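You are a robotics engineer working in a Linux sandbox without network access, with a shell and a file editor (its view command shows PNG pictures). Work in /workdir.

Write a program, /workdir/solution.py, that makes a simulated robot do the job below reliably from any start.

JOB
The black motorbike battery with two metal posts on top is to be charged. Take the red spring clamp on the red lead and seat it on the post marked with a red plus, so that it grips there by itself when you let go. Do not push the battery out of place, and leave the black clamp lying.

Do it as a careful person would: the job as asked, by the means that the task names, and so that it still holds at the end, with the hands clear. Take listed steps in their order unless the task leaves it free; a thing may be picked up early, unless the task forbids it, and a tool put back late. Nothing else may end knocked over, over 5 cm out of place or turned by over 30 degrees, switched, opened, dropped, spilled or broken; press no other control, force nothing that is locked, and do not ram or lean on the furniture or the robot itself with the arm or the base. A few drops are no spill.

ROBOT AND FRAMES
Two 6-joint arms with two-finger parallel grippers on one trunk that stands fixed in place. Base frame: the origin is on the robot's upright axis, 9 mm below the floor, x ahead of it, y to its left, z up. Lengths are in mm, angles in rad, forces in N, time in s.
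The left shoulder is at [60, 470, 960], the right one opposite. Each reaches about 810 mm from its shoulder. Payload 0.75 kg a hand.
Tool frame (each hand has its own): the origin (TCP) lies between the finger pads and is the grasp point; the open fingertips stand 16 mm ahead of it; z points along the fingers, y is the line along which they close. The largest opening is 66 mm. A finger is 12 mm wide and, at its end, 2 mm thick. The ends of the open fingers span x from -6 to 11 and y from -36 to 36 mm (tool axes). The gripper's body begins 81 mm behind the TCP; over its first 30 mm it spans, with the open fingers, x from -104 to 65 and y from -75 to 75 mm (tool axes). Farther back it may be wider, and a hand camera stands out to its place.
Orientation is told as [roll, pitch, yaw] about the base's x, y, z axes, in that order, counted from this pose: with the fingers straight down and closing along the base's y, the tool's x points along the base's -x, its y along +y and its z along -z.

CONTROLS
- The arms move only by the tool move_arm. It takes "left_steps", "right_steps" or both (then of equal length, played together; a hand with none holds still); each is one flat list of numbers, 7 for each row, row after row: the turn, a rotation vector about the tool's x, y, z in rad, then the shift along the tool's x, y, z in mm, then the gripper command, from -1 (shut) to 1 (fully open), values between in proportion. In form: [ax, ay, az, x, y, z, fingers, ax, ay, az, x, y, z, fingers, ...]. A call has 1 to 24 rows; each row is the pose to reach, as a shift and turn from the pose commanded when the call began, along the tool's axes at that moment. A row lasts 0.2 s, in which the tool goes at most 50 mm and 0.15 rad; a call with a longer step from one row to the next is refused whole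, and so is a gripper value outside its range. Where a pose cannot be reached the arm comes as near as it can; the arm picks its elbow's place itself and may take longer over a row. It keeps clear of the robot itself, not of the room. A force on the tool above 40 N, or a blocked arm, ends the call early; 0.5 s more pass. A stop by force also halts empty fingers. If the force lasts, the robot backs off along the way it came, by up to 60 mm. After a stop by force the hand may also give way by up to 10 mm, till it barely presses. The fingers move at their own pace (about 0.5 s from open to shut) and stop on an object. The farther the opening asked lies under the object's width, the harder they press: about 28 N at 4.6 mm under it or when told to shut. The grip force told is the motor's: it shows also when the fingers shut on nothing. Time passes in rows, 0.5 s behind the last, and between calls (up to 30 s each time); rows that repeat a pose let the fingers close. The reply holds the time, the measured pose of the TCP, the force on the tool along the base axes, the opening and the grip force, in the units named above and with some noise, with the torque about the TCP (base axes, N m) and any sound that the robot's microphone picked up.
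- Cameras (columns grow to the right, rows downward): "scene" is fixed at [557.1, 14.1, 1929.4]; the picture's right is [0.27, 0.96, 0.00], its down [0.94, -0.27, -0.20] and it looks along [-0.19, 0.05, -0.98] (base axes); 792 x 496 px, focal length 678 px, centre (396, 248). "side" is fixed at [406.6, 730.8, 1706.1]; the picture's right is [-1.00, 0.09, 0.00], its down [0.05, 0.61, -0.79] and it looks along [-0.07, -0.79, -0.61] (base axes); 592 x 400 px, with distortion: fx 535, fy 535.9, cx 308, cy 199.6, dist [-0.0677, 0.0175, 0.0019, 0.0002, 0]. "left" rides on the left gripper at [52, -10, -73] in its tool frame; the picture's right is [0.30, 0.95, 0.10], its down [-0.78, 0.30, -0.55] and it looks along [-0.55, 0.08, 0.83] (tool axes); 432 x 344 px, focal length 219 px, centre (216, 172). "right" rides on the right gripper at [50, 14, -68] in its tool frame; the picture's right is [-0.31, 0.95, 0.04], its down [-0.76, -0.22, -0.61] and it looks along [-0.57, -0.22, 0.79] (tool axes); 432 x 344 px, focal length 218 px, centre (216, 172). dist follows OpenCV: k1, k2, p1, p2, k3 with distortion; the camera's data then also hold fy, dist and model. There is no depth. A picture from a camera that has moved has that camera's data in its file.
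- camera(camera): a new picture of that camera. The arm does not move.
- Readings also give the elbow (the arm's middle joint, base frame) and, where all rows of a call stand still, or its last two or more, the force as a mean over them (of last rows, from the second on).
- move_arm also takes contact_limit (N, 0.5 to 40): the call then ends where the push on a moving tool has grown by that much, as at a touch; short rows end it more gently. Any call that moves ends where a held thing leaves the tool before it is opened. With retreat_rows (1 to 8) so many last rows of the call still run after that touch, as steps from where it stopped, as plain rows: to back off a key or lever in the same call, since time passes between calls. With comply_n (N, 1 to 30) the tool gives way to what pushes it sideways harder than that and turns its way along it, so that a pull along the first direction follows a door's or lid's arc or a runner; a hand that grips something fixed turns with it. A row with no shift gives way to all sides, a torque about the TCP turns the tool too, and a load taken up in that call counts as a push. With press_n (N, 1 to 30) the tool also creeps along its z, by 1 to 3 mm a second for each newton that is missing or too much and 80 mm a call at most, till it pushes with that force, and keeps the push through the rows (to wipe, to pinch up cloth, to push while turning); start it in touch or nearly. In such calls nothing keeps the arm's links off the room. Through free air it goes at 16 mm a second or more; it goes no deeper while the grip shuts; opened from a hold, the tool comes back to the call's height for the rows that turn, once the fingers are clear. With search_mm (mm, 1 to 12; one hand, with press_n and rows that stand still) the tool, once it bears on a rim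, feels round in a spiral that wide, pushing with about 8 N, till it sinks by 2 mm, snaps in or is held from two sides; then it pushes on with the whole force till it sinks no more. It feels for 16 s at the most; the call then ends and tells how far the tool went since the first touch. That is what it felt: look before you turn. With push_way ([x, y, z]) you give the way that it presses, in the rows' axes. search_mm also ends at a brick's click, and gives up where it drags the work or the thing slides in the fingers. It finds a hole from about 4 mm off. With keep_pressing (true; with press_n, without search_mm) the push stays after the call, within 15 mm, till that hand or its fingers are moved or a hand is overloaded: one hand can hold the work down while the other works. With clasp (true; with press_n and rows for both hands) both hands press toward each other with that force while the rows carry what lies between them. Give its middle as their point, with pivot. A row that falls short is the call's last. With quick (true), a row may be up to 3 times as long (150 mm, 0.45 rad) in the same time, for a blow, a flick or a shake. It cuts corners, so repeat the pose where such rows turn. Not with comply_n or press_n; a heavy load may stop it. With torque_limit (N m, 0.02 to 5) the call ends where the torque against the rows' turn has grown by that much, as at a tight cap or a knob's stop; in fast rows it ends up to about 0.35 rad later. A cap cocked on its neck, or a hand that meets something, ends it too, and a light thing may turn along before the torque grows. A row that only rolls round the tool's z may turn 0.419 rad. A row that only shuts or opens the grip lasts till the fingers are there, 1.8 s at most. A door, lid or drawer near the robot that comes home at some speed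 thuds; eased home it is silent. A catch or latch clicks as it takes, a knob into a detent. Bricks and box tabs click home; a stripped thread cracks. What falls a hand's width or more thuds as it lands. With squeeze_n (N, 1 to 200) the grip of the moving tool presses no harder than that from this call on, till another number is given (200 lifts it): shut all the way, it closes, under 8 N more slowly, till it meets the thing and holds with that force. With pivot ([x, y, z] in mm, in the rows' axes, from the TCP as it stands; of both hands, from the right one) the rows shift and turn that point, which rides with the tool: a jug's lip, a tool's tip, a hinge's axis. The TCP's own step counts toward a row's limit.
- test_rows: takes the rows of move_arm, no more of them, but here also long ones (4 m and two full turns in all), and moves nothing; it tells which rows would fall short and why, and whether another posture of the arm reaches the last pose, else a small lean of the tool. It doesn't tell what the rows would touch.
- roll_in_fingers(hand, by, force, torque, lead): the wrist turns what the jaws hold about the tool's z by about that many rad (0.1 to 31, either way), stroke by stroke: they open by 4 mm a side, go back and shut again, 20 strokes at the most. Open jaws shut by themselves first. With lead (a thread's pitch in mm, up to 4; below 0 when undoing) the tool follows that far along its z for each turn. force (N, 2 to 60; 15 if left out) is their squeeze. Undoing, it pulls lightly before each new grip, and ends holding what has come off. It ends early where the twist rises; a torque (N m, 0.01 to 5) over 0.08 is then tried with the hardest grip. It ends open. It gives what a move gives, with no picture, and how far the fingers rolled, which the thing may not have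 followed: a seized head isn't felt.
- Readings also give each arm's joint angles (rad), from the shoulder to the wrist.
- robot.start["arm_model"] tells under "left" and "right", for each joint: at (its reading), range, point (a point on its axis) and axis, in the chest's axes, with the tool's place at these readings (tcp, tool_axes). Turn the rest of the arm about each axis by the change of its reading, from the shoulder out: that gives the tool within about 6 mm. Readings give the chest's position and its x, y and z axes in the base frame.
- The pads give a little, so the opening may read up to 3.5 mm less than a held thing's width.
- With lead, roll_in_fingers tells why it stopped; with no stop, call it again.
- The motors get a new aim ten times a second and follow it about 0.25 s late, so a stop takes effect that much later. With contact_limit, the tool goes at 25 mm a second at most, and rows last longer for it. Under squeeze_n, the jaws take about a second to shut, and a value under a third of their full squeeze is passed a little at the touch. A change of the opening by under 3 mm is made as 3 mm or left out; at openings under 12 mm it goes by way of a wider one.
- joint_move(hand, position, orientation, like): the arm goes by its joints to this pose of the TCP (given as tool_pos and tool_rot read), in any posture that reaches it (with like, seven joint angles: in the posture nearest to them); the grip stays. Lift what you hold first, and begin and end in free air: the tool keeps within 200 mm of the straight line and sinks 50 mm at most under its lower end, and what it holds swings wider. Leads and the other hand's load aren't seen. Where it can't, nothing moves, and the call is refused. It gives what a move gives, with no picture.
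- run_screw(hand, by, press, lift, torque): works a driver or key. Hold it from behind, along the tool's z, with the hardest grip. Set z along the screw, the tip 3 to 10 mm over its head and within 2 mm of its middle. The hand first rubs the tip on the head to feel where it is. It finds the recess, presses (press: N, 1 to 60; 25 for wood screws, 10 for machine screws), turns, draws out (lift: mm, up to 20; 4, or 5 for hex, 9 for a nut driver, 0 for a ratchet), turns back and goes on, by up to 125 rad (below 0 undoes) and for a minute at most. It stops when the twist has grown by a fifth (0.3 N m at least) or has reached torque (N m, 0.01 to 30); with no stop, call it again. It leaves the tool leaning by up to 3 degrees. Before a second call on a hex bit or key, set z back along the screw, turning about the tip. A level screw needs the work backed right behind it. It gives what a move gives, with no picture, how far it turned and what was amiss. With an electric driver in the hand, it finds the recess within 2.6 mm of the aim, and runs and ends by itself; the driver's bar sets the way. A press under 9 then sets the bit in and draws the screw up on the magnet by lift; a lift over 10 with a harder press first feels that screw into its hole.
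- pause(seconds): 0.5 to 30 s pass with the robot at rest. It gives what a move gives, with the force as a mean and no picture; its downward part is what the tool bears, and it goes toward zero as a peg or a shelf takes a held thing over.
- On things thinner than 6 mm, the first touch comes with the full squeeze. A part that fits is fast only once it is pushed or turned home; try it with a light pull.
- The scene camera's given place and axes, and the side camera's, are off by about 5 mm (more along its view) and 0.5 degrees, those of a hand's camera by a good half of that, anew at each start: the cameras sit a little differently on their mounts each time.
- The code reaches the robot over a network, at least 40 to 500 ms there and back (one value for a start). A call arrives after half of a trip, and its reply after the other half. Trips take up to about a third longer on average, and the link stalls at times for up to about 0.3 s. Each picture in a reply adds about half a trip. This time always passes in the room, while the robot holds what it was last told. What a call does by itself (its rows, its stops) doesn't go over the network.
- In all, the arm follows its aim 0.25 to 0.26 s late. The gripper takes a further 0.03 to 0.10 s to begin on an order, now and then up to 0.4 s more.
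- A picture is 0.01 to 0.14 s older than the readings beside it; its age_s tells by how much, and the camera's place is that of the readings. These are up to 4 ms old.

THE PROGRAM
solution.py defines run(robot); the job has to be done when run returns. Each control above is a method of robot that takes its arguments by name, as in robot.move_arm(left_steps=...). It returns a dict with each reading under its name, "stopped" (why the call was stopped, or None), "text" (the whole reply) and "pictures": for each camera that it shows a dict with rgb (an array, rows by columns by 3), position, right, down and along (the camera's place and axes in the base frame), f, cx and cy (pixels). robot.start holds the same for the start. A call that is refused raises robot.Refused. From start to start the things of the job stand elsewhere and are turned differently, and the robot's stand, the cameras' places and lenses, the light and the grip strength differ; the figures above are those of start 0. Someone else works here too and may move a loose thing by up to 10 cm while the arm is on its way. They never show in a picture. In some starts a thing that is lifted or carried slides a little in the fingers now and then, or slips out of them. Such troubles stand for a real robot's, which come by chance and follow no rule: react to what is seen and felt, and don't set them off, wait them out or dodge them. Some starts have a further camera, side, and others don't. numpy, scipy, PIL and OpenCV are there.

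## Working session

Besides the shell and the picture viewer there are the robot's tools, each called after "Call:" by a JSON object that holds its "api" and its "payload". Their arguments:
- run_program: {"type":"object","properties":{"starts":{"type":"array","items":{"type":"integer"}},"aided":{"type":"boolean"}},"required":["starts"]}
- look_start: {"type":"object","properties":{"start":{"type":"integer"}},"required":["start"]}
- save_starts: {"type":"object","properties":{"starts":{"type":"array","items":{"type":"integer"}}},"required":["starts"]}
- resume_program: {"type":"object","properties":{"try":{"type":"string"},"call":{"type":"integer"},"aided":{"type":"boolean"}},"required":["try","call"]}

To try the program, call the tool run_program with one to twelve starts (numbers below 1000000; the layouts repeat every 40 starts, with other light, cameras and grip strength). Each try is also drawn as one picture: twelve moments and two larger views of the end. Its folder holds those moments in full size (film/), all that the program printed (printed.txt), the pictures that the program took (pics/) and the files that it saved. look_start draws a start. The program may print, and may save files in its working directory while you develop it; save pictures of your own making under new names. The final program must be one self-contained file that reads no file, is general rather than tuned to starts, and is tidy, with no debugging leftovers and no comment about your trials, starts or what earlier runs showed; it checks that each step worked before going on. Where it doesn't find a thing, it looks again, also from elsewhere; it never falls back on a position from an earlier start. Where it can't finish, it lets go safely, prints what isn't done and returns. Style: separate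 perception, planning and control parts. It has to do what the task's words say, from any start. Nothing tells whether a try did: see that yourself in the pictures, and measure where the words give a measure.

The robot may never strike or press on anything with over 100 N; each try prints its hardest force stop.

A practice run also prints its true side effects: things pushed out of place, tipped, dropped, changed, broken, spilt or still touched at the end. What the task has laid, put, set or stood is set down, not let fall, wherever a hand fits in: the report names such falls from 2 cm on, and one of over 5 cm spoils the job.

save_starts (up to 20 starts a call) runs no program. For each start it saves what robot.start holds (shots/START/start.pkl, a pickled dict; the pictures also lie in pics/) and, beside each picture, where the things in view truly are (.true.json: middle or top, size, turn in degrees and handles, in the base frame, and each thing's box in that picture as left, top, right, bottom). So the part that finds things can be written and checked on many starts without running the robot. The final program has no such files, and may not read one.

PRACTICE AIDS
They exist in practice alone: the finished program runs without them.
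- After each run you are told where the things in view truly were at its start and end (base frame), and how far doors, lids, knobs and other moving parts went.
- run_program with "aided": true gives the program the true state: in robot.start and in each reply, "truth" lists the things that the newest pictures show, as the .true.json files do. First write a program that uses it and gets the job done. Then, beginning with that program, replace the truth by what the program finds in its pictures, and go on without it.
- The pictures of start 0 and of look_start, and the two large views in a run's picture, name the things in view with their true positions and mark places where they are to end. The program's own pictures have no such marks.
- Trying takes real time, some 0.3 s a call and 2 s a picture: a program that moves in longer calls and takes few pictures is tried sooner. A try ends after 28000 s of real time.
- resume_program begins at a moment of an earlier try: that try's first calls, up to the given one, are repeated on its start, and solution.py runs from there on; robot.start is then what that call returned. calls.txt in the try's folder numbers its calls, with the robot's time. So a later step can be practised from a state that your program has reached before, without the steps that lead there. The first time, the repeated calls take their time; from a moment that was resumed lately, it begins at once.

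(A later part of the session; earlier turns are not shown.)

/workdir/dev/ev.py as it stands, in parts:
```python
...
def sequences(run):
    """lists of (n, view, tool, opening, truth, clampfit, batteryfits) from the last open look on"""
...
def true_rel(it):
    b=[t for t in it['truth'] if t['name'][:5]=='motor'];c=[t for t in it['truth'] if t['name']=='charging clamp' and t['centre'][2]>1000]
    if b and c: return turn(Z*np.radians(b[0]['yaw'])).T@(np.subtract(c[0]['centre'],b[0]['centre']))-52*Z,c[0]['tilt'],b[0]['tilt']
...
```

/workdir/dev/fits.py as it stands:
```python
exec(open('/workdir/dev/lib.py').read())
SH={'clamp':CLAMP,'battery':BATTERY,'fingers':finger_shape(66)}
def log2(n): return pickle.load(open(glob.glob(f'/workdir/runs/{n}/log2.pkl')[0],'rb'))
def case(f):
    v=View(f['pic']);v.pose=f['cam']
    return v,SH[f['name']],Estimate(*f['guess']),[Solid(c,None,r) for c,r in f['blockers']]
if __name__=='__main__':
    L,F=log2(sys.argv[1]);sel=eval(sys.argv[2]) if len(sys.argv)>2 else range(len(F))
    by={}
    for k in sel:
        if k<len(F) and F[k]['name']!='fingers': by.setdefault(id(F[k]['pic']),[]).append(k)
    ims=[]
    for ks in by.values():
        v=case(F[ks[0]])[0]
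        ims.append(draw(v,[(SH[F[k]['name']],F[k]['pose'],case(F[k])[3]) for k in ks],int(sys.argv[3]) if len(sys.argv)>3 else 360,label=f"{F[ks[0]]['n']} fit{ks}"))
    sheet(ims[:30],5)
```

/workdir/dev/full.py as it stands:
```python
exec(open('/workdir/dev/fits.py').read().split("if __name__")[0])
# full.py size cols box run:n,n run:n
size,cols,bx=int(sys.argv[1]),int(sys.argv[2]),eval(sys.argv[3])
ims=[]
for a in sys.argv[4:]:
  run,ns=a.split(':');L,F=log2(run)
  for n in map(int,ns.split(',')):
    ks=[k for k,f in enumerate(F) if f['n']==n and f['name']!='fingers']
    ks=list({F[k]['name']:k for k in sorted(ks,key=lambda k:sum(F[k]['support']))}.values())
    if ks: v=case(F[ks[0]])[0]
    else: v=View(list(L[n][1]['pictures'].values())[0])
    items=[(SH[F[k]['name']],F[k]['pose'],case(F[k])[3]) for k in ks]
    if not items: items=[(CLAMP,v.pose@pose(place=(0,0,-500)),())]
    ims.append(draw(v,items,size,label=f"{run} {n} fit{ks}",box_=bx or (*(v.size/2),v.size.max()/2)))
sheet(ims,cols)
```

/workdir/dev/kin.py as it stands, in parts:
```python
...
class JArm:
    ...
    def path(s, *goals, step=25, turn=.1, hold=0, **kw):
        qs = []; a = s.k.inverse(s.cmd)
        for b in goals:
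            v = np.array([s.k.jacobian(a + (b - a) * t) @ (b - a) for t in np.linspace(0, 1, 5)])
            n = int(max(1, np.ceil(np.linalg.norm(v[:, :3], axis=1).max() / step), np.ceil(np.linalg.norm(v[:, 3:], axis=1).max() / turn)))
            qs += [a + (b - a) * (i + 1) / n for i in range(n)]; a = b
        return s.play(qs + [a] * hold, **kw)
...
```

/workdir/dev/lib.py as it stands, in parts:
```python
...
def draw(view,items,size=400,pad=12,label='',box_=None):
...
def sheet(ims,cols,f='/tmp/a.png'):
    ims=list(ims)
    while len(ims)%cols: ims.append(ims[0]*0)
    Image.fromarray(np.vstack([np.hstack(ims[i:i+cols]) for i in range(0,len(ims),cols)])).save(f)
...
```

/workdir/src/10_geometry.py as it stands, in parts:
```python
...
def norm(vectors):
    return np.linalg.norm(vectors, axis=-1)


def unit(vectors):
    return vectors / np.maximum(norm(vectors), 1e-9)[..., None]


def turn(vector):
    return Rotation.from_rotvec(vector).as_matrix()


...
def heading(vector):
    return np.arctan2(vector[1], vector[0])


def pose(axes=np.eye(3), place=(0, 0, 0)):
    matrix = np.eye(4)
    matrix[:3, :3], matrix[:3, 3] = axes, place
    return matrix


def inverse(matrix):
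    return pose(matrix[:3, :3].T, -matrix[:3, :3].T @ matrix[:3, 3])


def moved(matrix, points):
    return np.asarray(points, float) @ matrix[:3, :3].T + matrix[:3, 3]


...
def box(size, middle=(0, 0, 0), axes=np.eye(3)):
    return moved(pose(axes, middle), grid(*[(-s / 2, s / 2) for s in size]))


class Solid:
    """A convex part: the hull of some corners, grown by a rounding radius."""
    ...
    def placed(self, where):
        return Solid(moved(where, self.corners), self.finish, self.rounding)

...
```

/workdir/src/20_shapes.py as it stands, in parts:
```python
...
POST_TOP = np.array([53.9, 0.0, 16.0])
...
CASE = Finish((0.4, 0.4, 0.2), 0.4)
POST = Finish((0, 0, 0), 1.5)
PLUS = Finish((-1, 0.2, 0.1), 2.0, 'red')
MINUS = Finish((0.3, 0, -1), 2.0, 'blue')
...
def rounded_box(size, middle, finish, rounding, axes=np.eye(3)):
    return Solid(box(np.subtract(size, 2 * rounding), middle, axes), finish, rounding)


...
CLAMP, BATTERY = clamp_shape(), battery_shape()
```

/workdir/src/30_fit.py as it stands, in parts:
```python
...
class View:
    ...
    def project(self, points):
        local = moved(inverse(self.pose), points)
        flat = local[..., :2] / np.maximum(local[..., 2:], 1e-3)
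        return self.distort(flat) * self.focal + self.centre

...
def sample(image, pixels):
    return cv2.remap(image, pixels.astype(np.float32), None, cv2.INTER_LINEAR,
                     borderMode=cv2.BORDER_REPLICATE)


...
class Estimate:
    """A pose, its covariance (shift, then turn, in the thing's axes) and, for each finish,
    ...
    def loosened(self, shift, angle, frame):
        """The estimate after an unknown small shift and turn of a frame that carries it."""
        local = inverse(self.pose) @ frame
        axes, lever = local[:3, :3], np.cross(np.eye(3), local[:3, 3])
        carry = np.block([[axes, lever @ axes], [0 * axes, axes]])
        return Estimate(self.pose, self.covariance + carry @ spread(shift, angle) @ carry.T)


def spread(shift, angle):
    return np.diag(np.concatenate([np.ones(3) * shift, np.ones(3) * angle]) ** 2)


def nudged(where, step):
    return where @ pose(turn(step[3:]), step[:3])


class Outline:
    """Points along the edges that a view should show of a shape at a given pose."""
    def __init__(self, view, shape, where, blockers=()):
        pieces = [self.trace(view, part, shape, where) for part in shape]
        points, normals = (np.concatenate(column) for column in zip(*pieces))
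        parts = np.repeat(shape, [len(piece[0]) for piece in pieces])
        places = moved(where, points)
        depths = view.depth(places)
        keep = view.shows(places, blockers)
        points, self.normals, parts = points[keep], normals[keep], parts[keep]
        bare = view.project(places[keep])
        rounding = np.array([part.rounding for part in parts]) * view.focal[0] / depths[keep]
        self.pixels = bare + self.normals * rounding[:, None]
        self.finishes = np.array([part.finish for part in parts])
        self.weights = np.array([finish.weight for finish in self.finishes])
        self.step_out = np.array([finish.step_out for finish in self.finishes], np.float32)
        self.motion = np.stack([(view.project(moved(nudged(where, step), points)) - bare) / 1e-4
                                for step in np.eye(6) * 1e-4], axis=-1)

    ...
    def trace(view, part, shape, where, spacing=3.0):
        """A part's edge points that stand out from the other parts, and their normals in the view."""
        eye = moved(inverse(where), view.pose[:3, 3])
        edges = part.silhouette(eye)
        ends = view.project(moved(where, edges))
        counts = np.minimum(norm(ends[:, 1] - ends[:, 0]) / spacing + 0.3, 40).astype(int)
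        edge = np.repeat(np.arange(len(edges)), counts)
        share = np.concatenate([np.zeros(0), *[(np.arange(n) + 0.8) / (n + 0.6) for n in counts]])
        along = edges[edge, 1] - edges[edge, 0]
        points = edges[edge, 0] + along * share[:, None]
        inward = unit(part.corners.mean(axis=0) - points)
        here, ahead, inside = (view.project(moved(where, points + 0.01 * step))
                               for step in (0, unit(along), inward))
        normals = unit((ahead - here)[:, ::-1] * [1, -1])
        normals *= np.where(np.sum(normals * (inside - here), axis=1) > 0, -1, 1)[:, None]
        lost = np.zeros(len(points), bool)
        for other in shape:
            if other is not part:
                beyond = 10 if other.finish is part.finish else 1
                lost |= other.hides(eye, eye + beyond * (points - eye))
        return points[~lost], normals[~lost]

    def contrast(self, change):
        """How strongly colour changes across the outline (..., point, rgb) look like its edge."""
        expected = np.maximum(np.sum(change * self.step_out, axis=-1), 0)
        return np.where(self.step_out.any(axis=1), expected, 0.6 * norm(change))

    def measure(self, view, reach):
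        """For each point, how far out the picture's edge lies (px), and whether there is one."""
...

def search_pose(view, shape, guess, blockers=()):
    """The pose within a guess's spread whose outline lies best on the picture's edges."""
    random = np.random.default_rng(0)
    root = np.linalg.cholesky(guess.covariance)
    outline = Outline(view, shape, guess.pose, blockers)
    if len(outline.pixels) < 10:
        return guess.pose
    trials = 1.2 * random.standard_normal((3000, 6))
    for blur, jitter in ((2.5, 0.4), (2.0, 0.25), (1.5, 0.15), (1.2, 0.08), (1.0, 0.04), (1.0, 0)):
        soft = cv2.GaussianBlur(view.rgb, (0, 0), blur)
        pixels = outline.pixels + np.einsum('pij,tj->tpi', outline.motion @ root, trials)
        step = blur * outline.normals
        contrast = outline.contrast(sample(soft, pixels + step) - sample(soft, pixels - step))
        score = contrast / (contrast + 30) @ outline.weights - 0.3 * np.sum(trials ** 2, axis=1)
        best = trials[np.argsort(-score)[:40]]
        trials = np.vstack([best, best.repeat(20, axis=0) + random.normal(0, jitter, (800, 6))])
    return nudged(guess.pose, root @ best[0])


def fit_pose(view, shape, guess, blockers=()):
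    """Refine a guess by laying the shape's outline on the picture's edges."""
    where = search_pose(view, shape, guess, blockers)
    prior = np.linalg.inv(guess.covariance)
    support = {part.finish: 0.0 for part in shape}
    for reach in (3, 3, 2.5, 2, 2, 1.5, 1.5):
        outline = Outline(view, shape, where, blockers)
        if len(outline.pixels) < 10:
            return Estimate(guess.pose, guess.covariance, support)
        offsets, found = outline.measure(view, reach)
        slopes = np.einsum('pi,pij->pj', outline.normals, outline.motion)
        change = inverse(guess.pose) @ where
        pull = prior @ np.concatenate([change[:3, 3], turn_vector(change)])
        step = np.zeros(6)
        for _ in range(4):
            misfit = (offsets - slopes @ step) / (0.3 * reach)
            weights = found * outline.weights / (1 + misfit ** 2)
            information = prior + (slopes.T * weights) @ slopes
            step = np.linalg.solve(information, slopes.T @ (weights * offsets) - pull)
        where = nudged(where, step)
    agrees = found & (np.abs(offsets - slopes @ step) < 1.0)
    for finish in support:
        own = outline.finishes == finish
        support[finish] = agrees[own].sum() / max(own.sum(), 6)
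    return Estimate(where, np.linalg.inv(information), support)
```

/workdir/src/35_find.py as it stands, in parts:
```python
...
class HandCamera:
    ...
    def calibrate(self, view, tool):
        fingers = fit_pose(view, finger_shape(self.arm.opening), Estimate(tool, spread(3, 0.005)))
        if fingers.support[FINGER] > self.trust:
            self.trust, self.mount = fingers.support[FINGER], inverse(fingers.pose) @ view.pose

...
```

View /tmp/a.png

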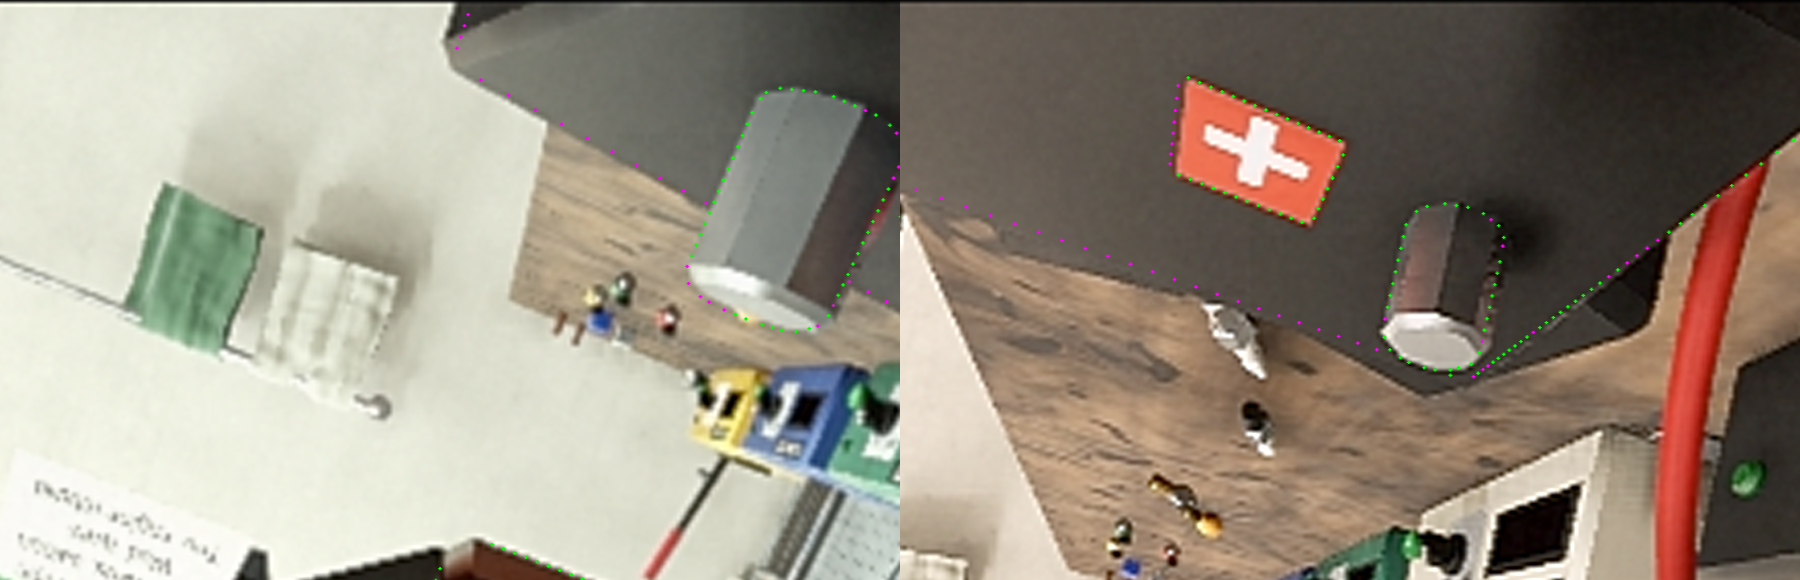

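```bash
cd /workdir && cp -r src /tmp/src_old && python - <<'E'
s=open('src/30_fit.py').read()
s=s.replace("""        points, self.normals, parts = points[keep], normals[keep], parts[keep]
        bare = view.project(places[keep])
        rounding = np.array([part.rounding for part in parts]) * view.focal[0] / depths[keep]
        self.pixels = bare + self.normals * rounding[:, None]
""","""        points, self.normals, parts = points[keep], normals[keep], parts[keep]
        bare = view.project(places[keep])
        rounding = np.array([part.rounding for part in parts]) * view.focal[0] / depths[keep]
        self.pixels = bare + self.normals * rounding[:, None]
""")
s=s.replace("""        ends = view.project(moved(where, edges))
        counts = np.minimum(norm(ends[:, 1] - ends[:, 0]) / spacing + 0.3, 40).astype(int)
        edge = np.repeat(np.arange(len(edges)), counts)
        share = np.concatenate([np.zeros(0), *[(np.arange(n) + 0.8) / (n + 0.6) for n in counts]])
        along = edges[edge, 1] - edges[edge, 0]
        points = edges[edge, 0] + along * share[:, None]
""","""        sights = unit(edges - eye)
        counts = (norm(sights[:, 1] - sights[:, 0]) * view.focal[0] / spacing + 0.3).astype(int)
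        first, last = edges.repeat(counts, axis=0).swapaxes(0, 1)
        share = np.concatenate([np.zeros(0), *[(np.arange(n) + 0.8) / (n + 0.6) for n in counts]])
        share /= share + (1 - share) * norm(last - eye) / norm(first - eye)
        along = last - first
        points = first + along * share[:, None]
""")
a=s.index("def search_pose");b=s.index("def fit_pose")
s=s[:a]+'''def search_pose(view, shape, guess, blockers=()):
    """The pose within a guess's spread whose outline lies best on the picture's edges,
    found by differential evolution on an ever sharper picture."""
    random = np.random.default_rng(0)
    root = np.linalg.cholesky(guess.covariance)
    trials, leader = 1.3 * random.standard_normal((P['n0'], 6)), np.zeros(6)
    for blur in P['blurs']:
        outline = Outline(view, shape, nudged(guess.pose, root @ leader), blockers)
        if len(outline.pixels) < 10:
            break
        soft, step = cv2.GaussianBlur(view.rgb, (0, 0), blur), blur * outline.normals

        def score(steps):
            pixels = outline.pixels + np.tensordot(steps - leader, outline.motion @ root, (1, 2))
            contrast = outline.contrast(sample(soft, pixels + step) - sample(soft, pixels - step))
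            return contrast / (contrast + P['sat']) @ outline.weights - P['pr'] * np.sum(steps**2, axis=1)

        scores = score(trials)
        order = np.argsort(-scores)[:P['n']]
        trials, scores = trials[order], scores[order]
        for _ in range(P['gen']):
            one, other = trials[random.integers(len(trials), size=(2, len(trials)))]
            good = trials[random.choice(np.argsort(-scores)[:P['top']], len(trials))]
            young = trials + random.uniform(*P['f'], (len(trials), 1)) * (good - trials + one - other)
            young_scores = score(young)
            better = young_scores > scores
            trials[better], scores[better] = young[better], young_scores[better]
        leader = trials[scores.argmax()].copy()
    return nudged(guess.pose, root @ leader)


P = dict(n0=2000, n=120, gen=10, top=20, f=(0.4, 0.9), blurs=(3, 2.2, 1.6, 1.2, 0.9), sat=30, pr=0.3)

'''+s[b:]
s=s.replace("""        expected = np.maximum(np.sum(change * self.step_out, axis=-1), 0)
        return np.where(self.step_out.any(axis=1), expected, 0.6 * norm(change))""","""        expected = np.maximum(np.einsum('...i,...i', change, self.step_out), 0)
        any_kind = 0.6 * np.sqrt(np.einsum('...i,...i', change, change))
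        return np.where(self.step_out.any(axis=1), expected, any_kind)""")
open('src/30_fit.py','w').write(s)
E
cat > dev/gold.py <<'E'
__name__='x';exec(open('/workdir/dev/ev.py').read())
import os
RUNS=sys.argv[1:]
G=pickle.load(open('/workdir/dev/gold.pkl','rb')) if os.path.exists('/workdir/dev/gold.pkl') else {}
ims=[]
for run in RUNS:
    for seq in sequences(run):
        for it in seq[1:8]:
            if not it['b'] or not true_rel(it): continue
            v,_,g,bl=case(it['b'][0]);B=it['b'][0]['pose'];C=it['c'][0]['pose'];rel=true_rel(it)[0]
            if norm(moved(inverse(B)@C,43*Z)-rel)>15 or (inverse(B)@v.pose)[2,3]<9: continue
            t=time.time();es=[fit_pose(v,BATTERY,Estimate(B,spread(.1,.001)).loosened(a,b,B@pose(place=POST_TOP)),bl) for a,b in((2,.03),(3,.05),(4,.04))]
            e=max(es,key=lambda e:sum(e.support.values()));B=e.pose
            err=turn(Z*heading((inverse(B)@C)[:3,0])).T@(moved(inverse(B)@C,43*Z)-rel)
            print(run,it['n'],f"h {(inverse(B)@v.pose)[2,3]:.0f}",err.round(1),np.array(list(e.support.values())),np.array([norm(moved(x.pose,POST_TOP)-moved(B,POST_TOP)) for x in es]).round(1),round((time.time()-t)/3,2))
            G[run,it['n']]=dict(it['b'][0],pose=B,tool=it['tool'],rel=rel)
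            ims.append(draw(v,[(BATTERY,B,bl)],480,label=f"{run} {it['n']}",box_=(216,216,216))[:200])
pickle.dump(G,open('/workdir/dev/gold.pkl','wb'));sheet(ims,4)
E
python dev/gold.py 015_start2 015_start3 016_start2 017_start5 017_start7 017_start14
```

```text
015_start2 17 h 109 [-0.9  0.6 -3.2] [0.57 0.83 1.   1.  ] [0. 0. 0.] 0.09
015_start2 19 h 60 [ 0.7 -0.9 -1.3] [0.39 0.88 0.93 1.  ] [0. 0. 0.] 0.08
015_start2 21 h 24 [ 2.2 -1.  -0.4] [0.64 0.85 0.88 1.  ] [0.  0.7 0.8] 0.08
015_start3 34 h 128 [-2.5  0.4 -2.8] [0.71 1.   0.95 1.  ] [1.2 0.6 0. ] 0.07
015_start3 36 h 60 [-2.6  1.2 -1.9] [0.62 0.93 1.   1.  ] [0. 0. 0.] 0.07
015_start3 38 h 21 [-2.8  0.4 -1.5] [0.83 0.89 1.   1.  ] [0. 0. 0.] 0.07
016_start2 35 h 128 [-3.1 -2.5 -5. ] [0.93 0.97 1.   1.  ] [0. 0. 0.] 0.07
016_start2 37 h 68 [-3.1 -1.  -2.1] [0.74 1.   1.   1.  ] [0. 0. 0.] 0.07
016_start2 39 h 25 [-1.9  0.  -0.7] [0.77 0.9  1.   0.83] [0.1 0.  0. ] 0.07
016_start2 41 h 10 [ 0.6  0.4 -0.7] [0.78 0.95 0.67 0.33] [2.1 1.8 0. ] 0.07
017_start5 37 h 124 [-7.6 -6.2 -2.6] [0.49 0.92 1.   0.87] [0. 0. 0.] 0.08
017_start5 39 h 68 [-2.8 -4.5 -0.4] [0.2  0.84 1.   0.  ] [0. 0. 0.] 0.08
017_start5 41 h 37 [-3.  -5.5 -0.9] [0.41 0.81 1.   0.  ] [0.1 0.  0. ] 0.09
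017_start5 43 h 23 [-2.  -3.9 -1.6] [0.27 0.85 0.86 0.  ] [0. 0. 0.] 0.1
017_start7 20 h 125 [ 5.   2.  -2.3] [0.41 0.88 1.   1.  ] [0.  0.  0.1] 0.08
017_start7 22 h 61 [ 2.5  0.3 -1.4] [0.49 0.87 0.84 1.  ] [0. 0. 0.] 0.08
017_start7 24 h 34 [ 0.5 -0.3 -0.2] [0.58 0.7  0.83 0.  ] [0.4 0.  0. ] 0.07
017_start7 26 h 16 [-0.7 -0.  -2.1] [0.67 0.73 0.88 0.  ] [3.9 3.3 0. ] 0.08
017_start14 20 h 115 [-0.8 -0.1 -4.1] [0.65 0.9  1.   1.  ] [0. 0. 0.] 0.08
017_start14 22 h 58 [-1.5 -0.1 -2.8] [0.95 0.86 1.   1.  ] [0.1 0.  0. ] 0.08
017_start14 24 h 30 [ 1.3 -0.2 -1.3] [0.71 0.82 0.92 1.  ] [0.  0.2 0.3] 0.08
017_start14 26 h 15 [-0.   0.1 -1.5] [0.76 0.83 1.   1.  ] [0.  0.1 0. ] 0.09
```

```bash
cd /workdir && cat > dev/cal_b3.py <<'E'
__name__='x';exec(open('/workdir/dev/ev.py').read())
G=pickle.load(open('/workdir/dev/gold.pkl','rb'))
names='L W ch cv pr ph pc px py ml mw mx my mz ins a0'.split()
def make(p,x=None):
    L,W,ch,cv,pr,ph,pc,px,py,ml,mw,mx,my,mz,ins,a0=p
    lid=np.vstack([box((L-2*ch,W-2*ch,17.5),(0,0,-8.75)),box((L,W-2*ch,17.5-2*cv),(0,0,-8.75)),box((L-2*ch,W,17.5-2*cv),(0,0,-8.75))])
    S=[Solid(lid,CASE),rounded_box((L-ins,W-ins,105),(0,0,-67.5),CASE,2)]
    a=np.arange(8)*np.pi/4+a0
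    for s,c in ((1,PLUS),(-1,MINUS)):
        S.append(Solid(np.array([[s*px+r*np.cos(t),py+r*np.sin(t),z] for t in a for z,r in ((0,pr),(ph-pc,pr),(ph,pr-pc))]),POST))
        S.append(Solid(box((ml,mw,.1),(s*mx,my,mz)),c))
    return S
p0=[150,87,2,2,6.8,16,1.2,54,0,19,19,27,0,.5,3,0]
sig=[.05,.3,1,1,1,1,.3,1,1,1,1,1,1,.5,2,.1]
keys=[k for k in G if len(sys.argv)<2 or any(a in k[0] for a in sys.argv[1:])]
cases=[(case(G[k])[0],Estimate(G[k]['pose'],spread(5,.05)),case(G[k])[3],k) for k in keys]
p,W=calibrate(make,p0,sig,cases,10)
p,W=calibrate(make,p,sig,cases,10)
print(dict(zip(names,p.round(2).tolist())))
sheet([draw(c[0],[(make(p),w,c[2])],620,label=str(c[3]),box_=(216,216,216))[60:290] for c,w in zip(cases,W)],3)
E
python dev/cal_b3.py
```

```text
params [149.999, 87.344, 0.861, 1.537, 6.863, 15.071, 1.051, 53.47, 0.199, 18.166, 18.298, 26.682, 0.211, 0.571, 3.378, -0.022] 
 +- [0.05, 0.221, 0.179, 0.408, 0.032, 0.08, 0.136, 0.136, 0.132, 0.098, 0.116, 0.097, 0.128, 0.042, 0.288, 0.023] median res 0.18 inl 0.8
params [149.999, 87.583, 0.927, 1.577, 6.877, 14.919, 0.791, 53.421, 0.168, 18.127, 18.265, 26.671, 0.203, 0.574, 3.616, -0.002] 
 +- [0.05, 0.218, 0.173, 0.377, 0.03, 0.073, 0.14, 0.128, 0.13, 0.096, 0.114, 0.095, 0.127, 0.042, 0.271, 0.02] median res 0.18 inl 0.81
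{'L': 150.0, 'W': 87.58, 'ch': 0.93, 'cv': 1.58, 'pr': 6.88, 'ph': 14.92, 'pc': 0.79, 'px': 53.42, 'py': 0.17, 'ml': 18.13, 'mw': 18.26, 'mx': 26.67, 'my': 0.2, 'mz': 0.57, 'ins': 3.62, 'a0': -0.0}
```

View /tmp/a.png

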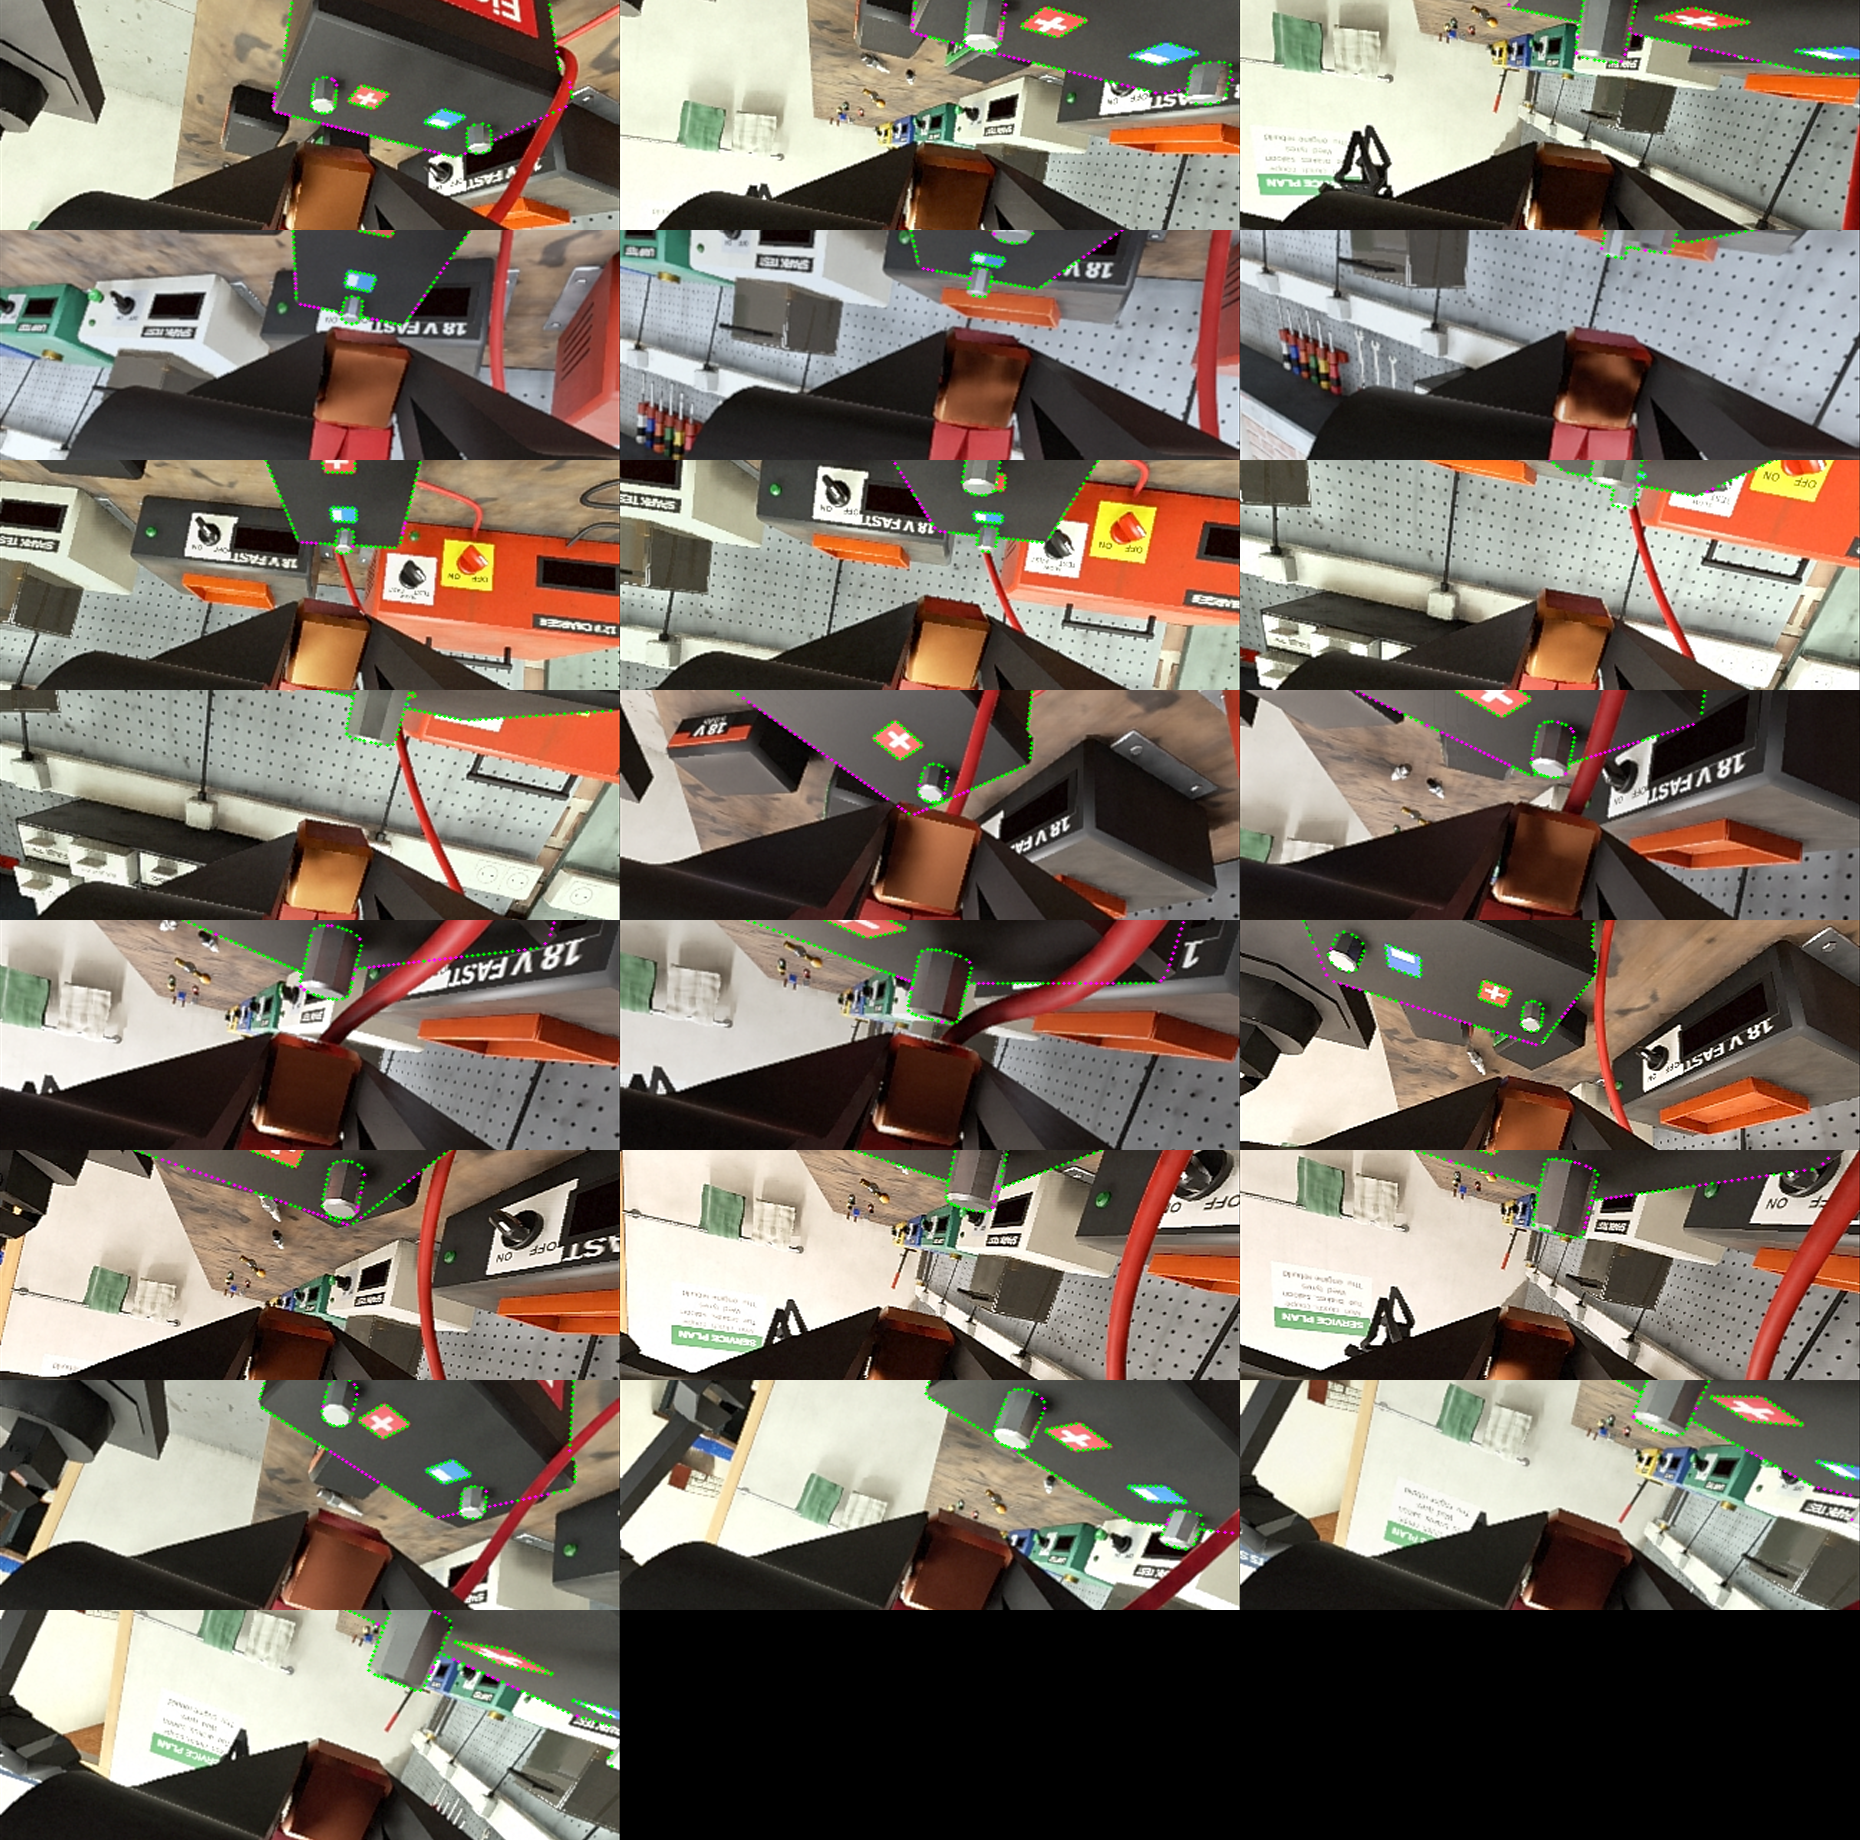

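```bash
cd /workdir && cat > dev/cal_b4.py <<'E'
exec(open('/workdir/dev/cal_b3.py').read().split('keys=')[0])
keys=list(G);starts=sorted({k[0].split('_')[1] for k in keys});n=len(p0)
def make2(p,x):
    v,f,c,i=x;q=p[n+4*i:n+4*i+4];v.focal=f*(1+q[0]);v.distortion=np.array([q[1],0,0,0,0]);v.centre=c+q[2:]
    return make(p[:n])
cases=[]
for k in keys:
    v=case(G[k])[0];cases.append((v,Estimate(G[k]['pose'],spread(5,.05)),case(G[k])[3],(v,v.focal.copy(),v.centre.copy(),starts.index(k[0].split('_')[1]))))
p=p0+[0,0,0,0]*len(starts);sg=sig+[.02,.05,.3,.3]*len(starts)
for _ in range(2): p,W=calibrate(make2,p,sg,cases,8)
print(dict(zip(names,p.round(2).tolist())));print(starts,p[n:].reshape(-1,4).round(3).tolist())
E
python dev/cal_b4.py | tail -3 | cut -c1-900
cat > /tmp/r.py <<'E'
__name__='x';exec(open('/workdir/dev/ev.py').read())
G=pickle.load(open('/workdir/dev/gold.pkl','rb'))
for k in [('017_start7',22),('017_start7',20),('015_start2',19),('017_start14',20)]:
    v,_,_,bl=case(G[k]);o=Outline(v,BATTERY[:1],G[k]['pose'],bl+placed(BATTERY[2:],G[k]['pose']));off,f=o.measure(v,4)
    print(k,' '.join(f'{p[0]:.0f},{p[1]:.0f}:{x:.1f}' for p,x,y in list(zip(o.pixels,off,f))[::5] if y))
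E
python /tmp/r.py
```

```text
 +- [0.05, 0.23, 0.185, 0.39, 0.031, 0.08, 0.14, 0.142, 0.136, 0.102, 0.12, 0.101, 0.132, 0.044, 0.274, 0.022, 0.009, 0.005, 0.298, 0.298, 0.008, 0.005, 0.296, 0.296, 0.01, 0.012, 0.298, 0.299, 0.011, 0.007, 0.297, 0.299, 0.012, 0.004, 0.296, 0.298] median res 0.18 inl 0.81
{'L': 150.0, 'W': 87.64, 'ch': 0.89, 'cv': 1.47, 'pr': 6.87, 'ph': 14.92, 'pc': 0.8, 'px': 53.43, 'py': 0.15, 'ml': 18.13, 'mw': 18.3, 'mx': 26.69, 'my': 0.18, 'mz': 0.55, 'ins': 3.66, 'a0': -0.02}
['start14', 'start2', 'start3', 'start5', 'start7'] [[0.008, -0.0, -0.029, -0.037], [-0.008, -0.001, -0.011, -0.015], [-0.013, 0.02, 0.006, -0.002], [0.005, 0.003, -0.104, 0.012], [0.0, 0.002, -0.036, 0.03]]
('017_start7', 22) 242,91:-0.4 212,81:3.3 178,69:2.1 159,63:0.8 118,48:3.9 94,40:3.6 41,22:0.4 11,12:0.4 253,86:0.9 267,76:0.4 283,64:-0.5 300,51:0.4 318,37:0.5 338,22:-0.3
('017_start7', 20) 244,64:2.4 213,50:2.1 196,42:1.8 178,34:2.2 158,25:2.0 137,15:1.7 114,5:1.9 182,120:1.7 165,115:1.0 110,97:1.4 90,91:1.1 67,84:2.4 210,126:0.6 220,114:0.4 240,89:0.4 34,16:1.1 45,42:1.2 56,66:0.1
('015_start2', 19) 208,36:-0.2 215,17:1.9 206,45:-0.3 380,106:2.1 373,105:3.2 297,87:0.9 262,78:1.0 226,69:0.8
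('017_start14', 20) 356,47:1.2 380,76:1.0 392,90:-1.8 192,33:1.6 204,20:0.6 217,7:0.8 399,102:1.3 181,56:0.4 319,134:-0.9 376,122:-2.0 300,136:0.3 287,127:0.3 273,119:0.3 219,84:0.1 205,75:0.0 191,66:-0.0
```

```bash
cd /workdir && python dev/full.py 900 2 "(225,215,105)" 017_start7:14 017_start14:14
```

```text
(no output)
```

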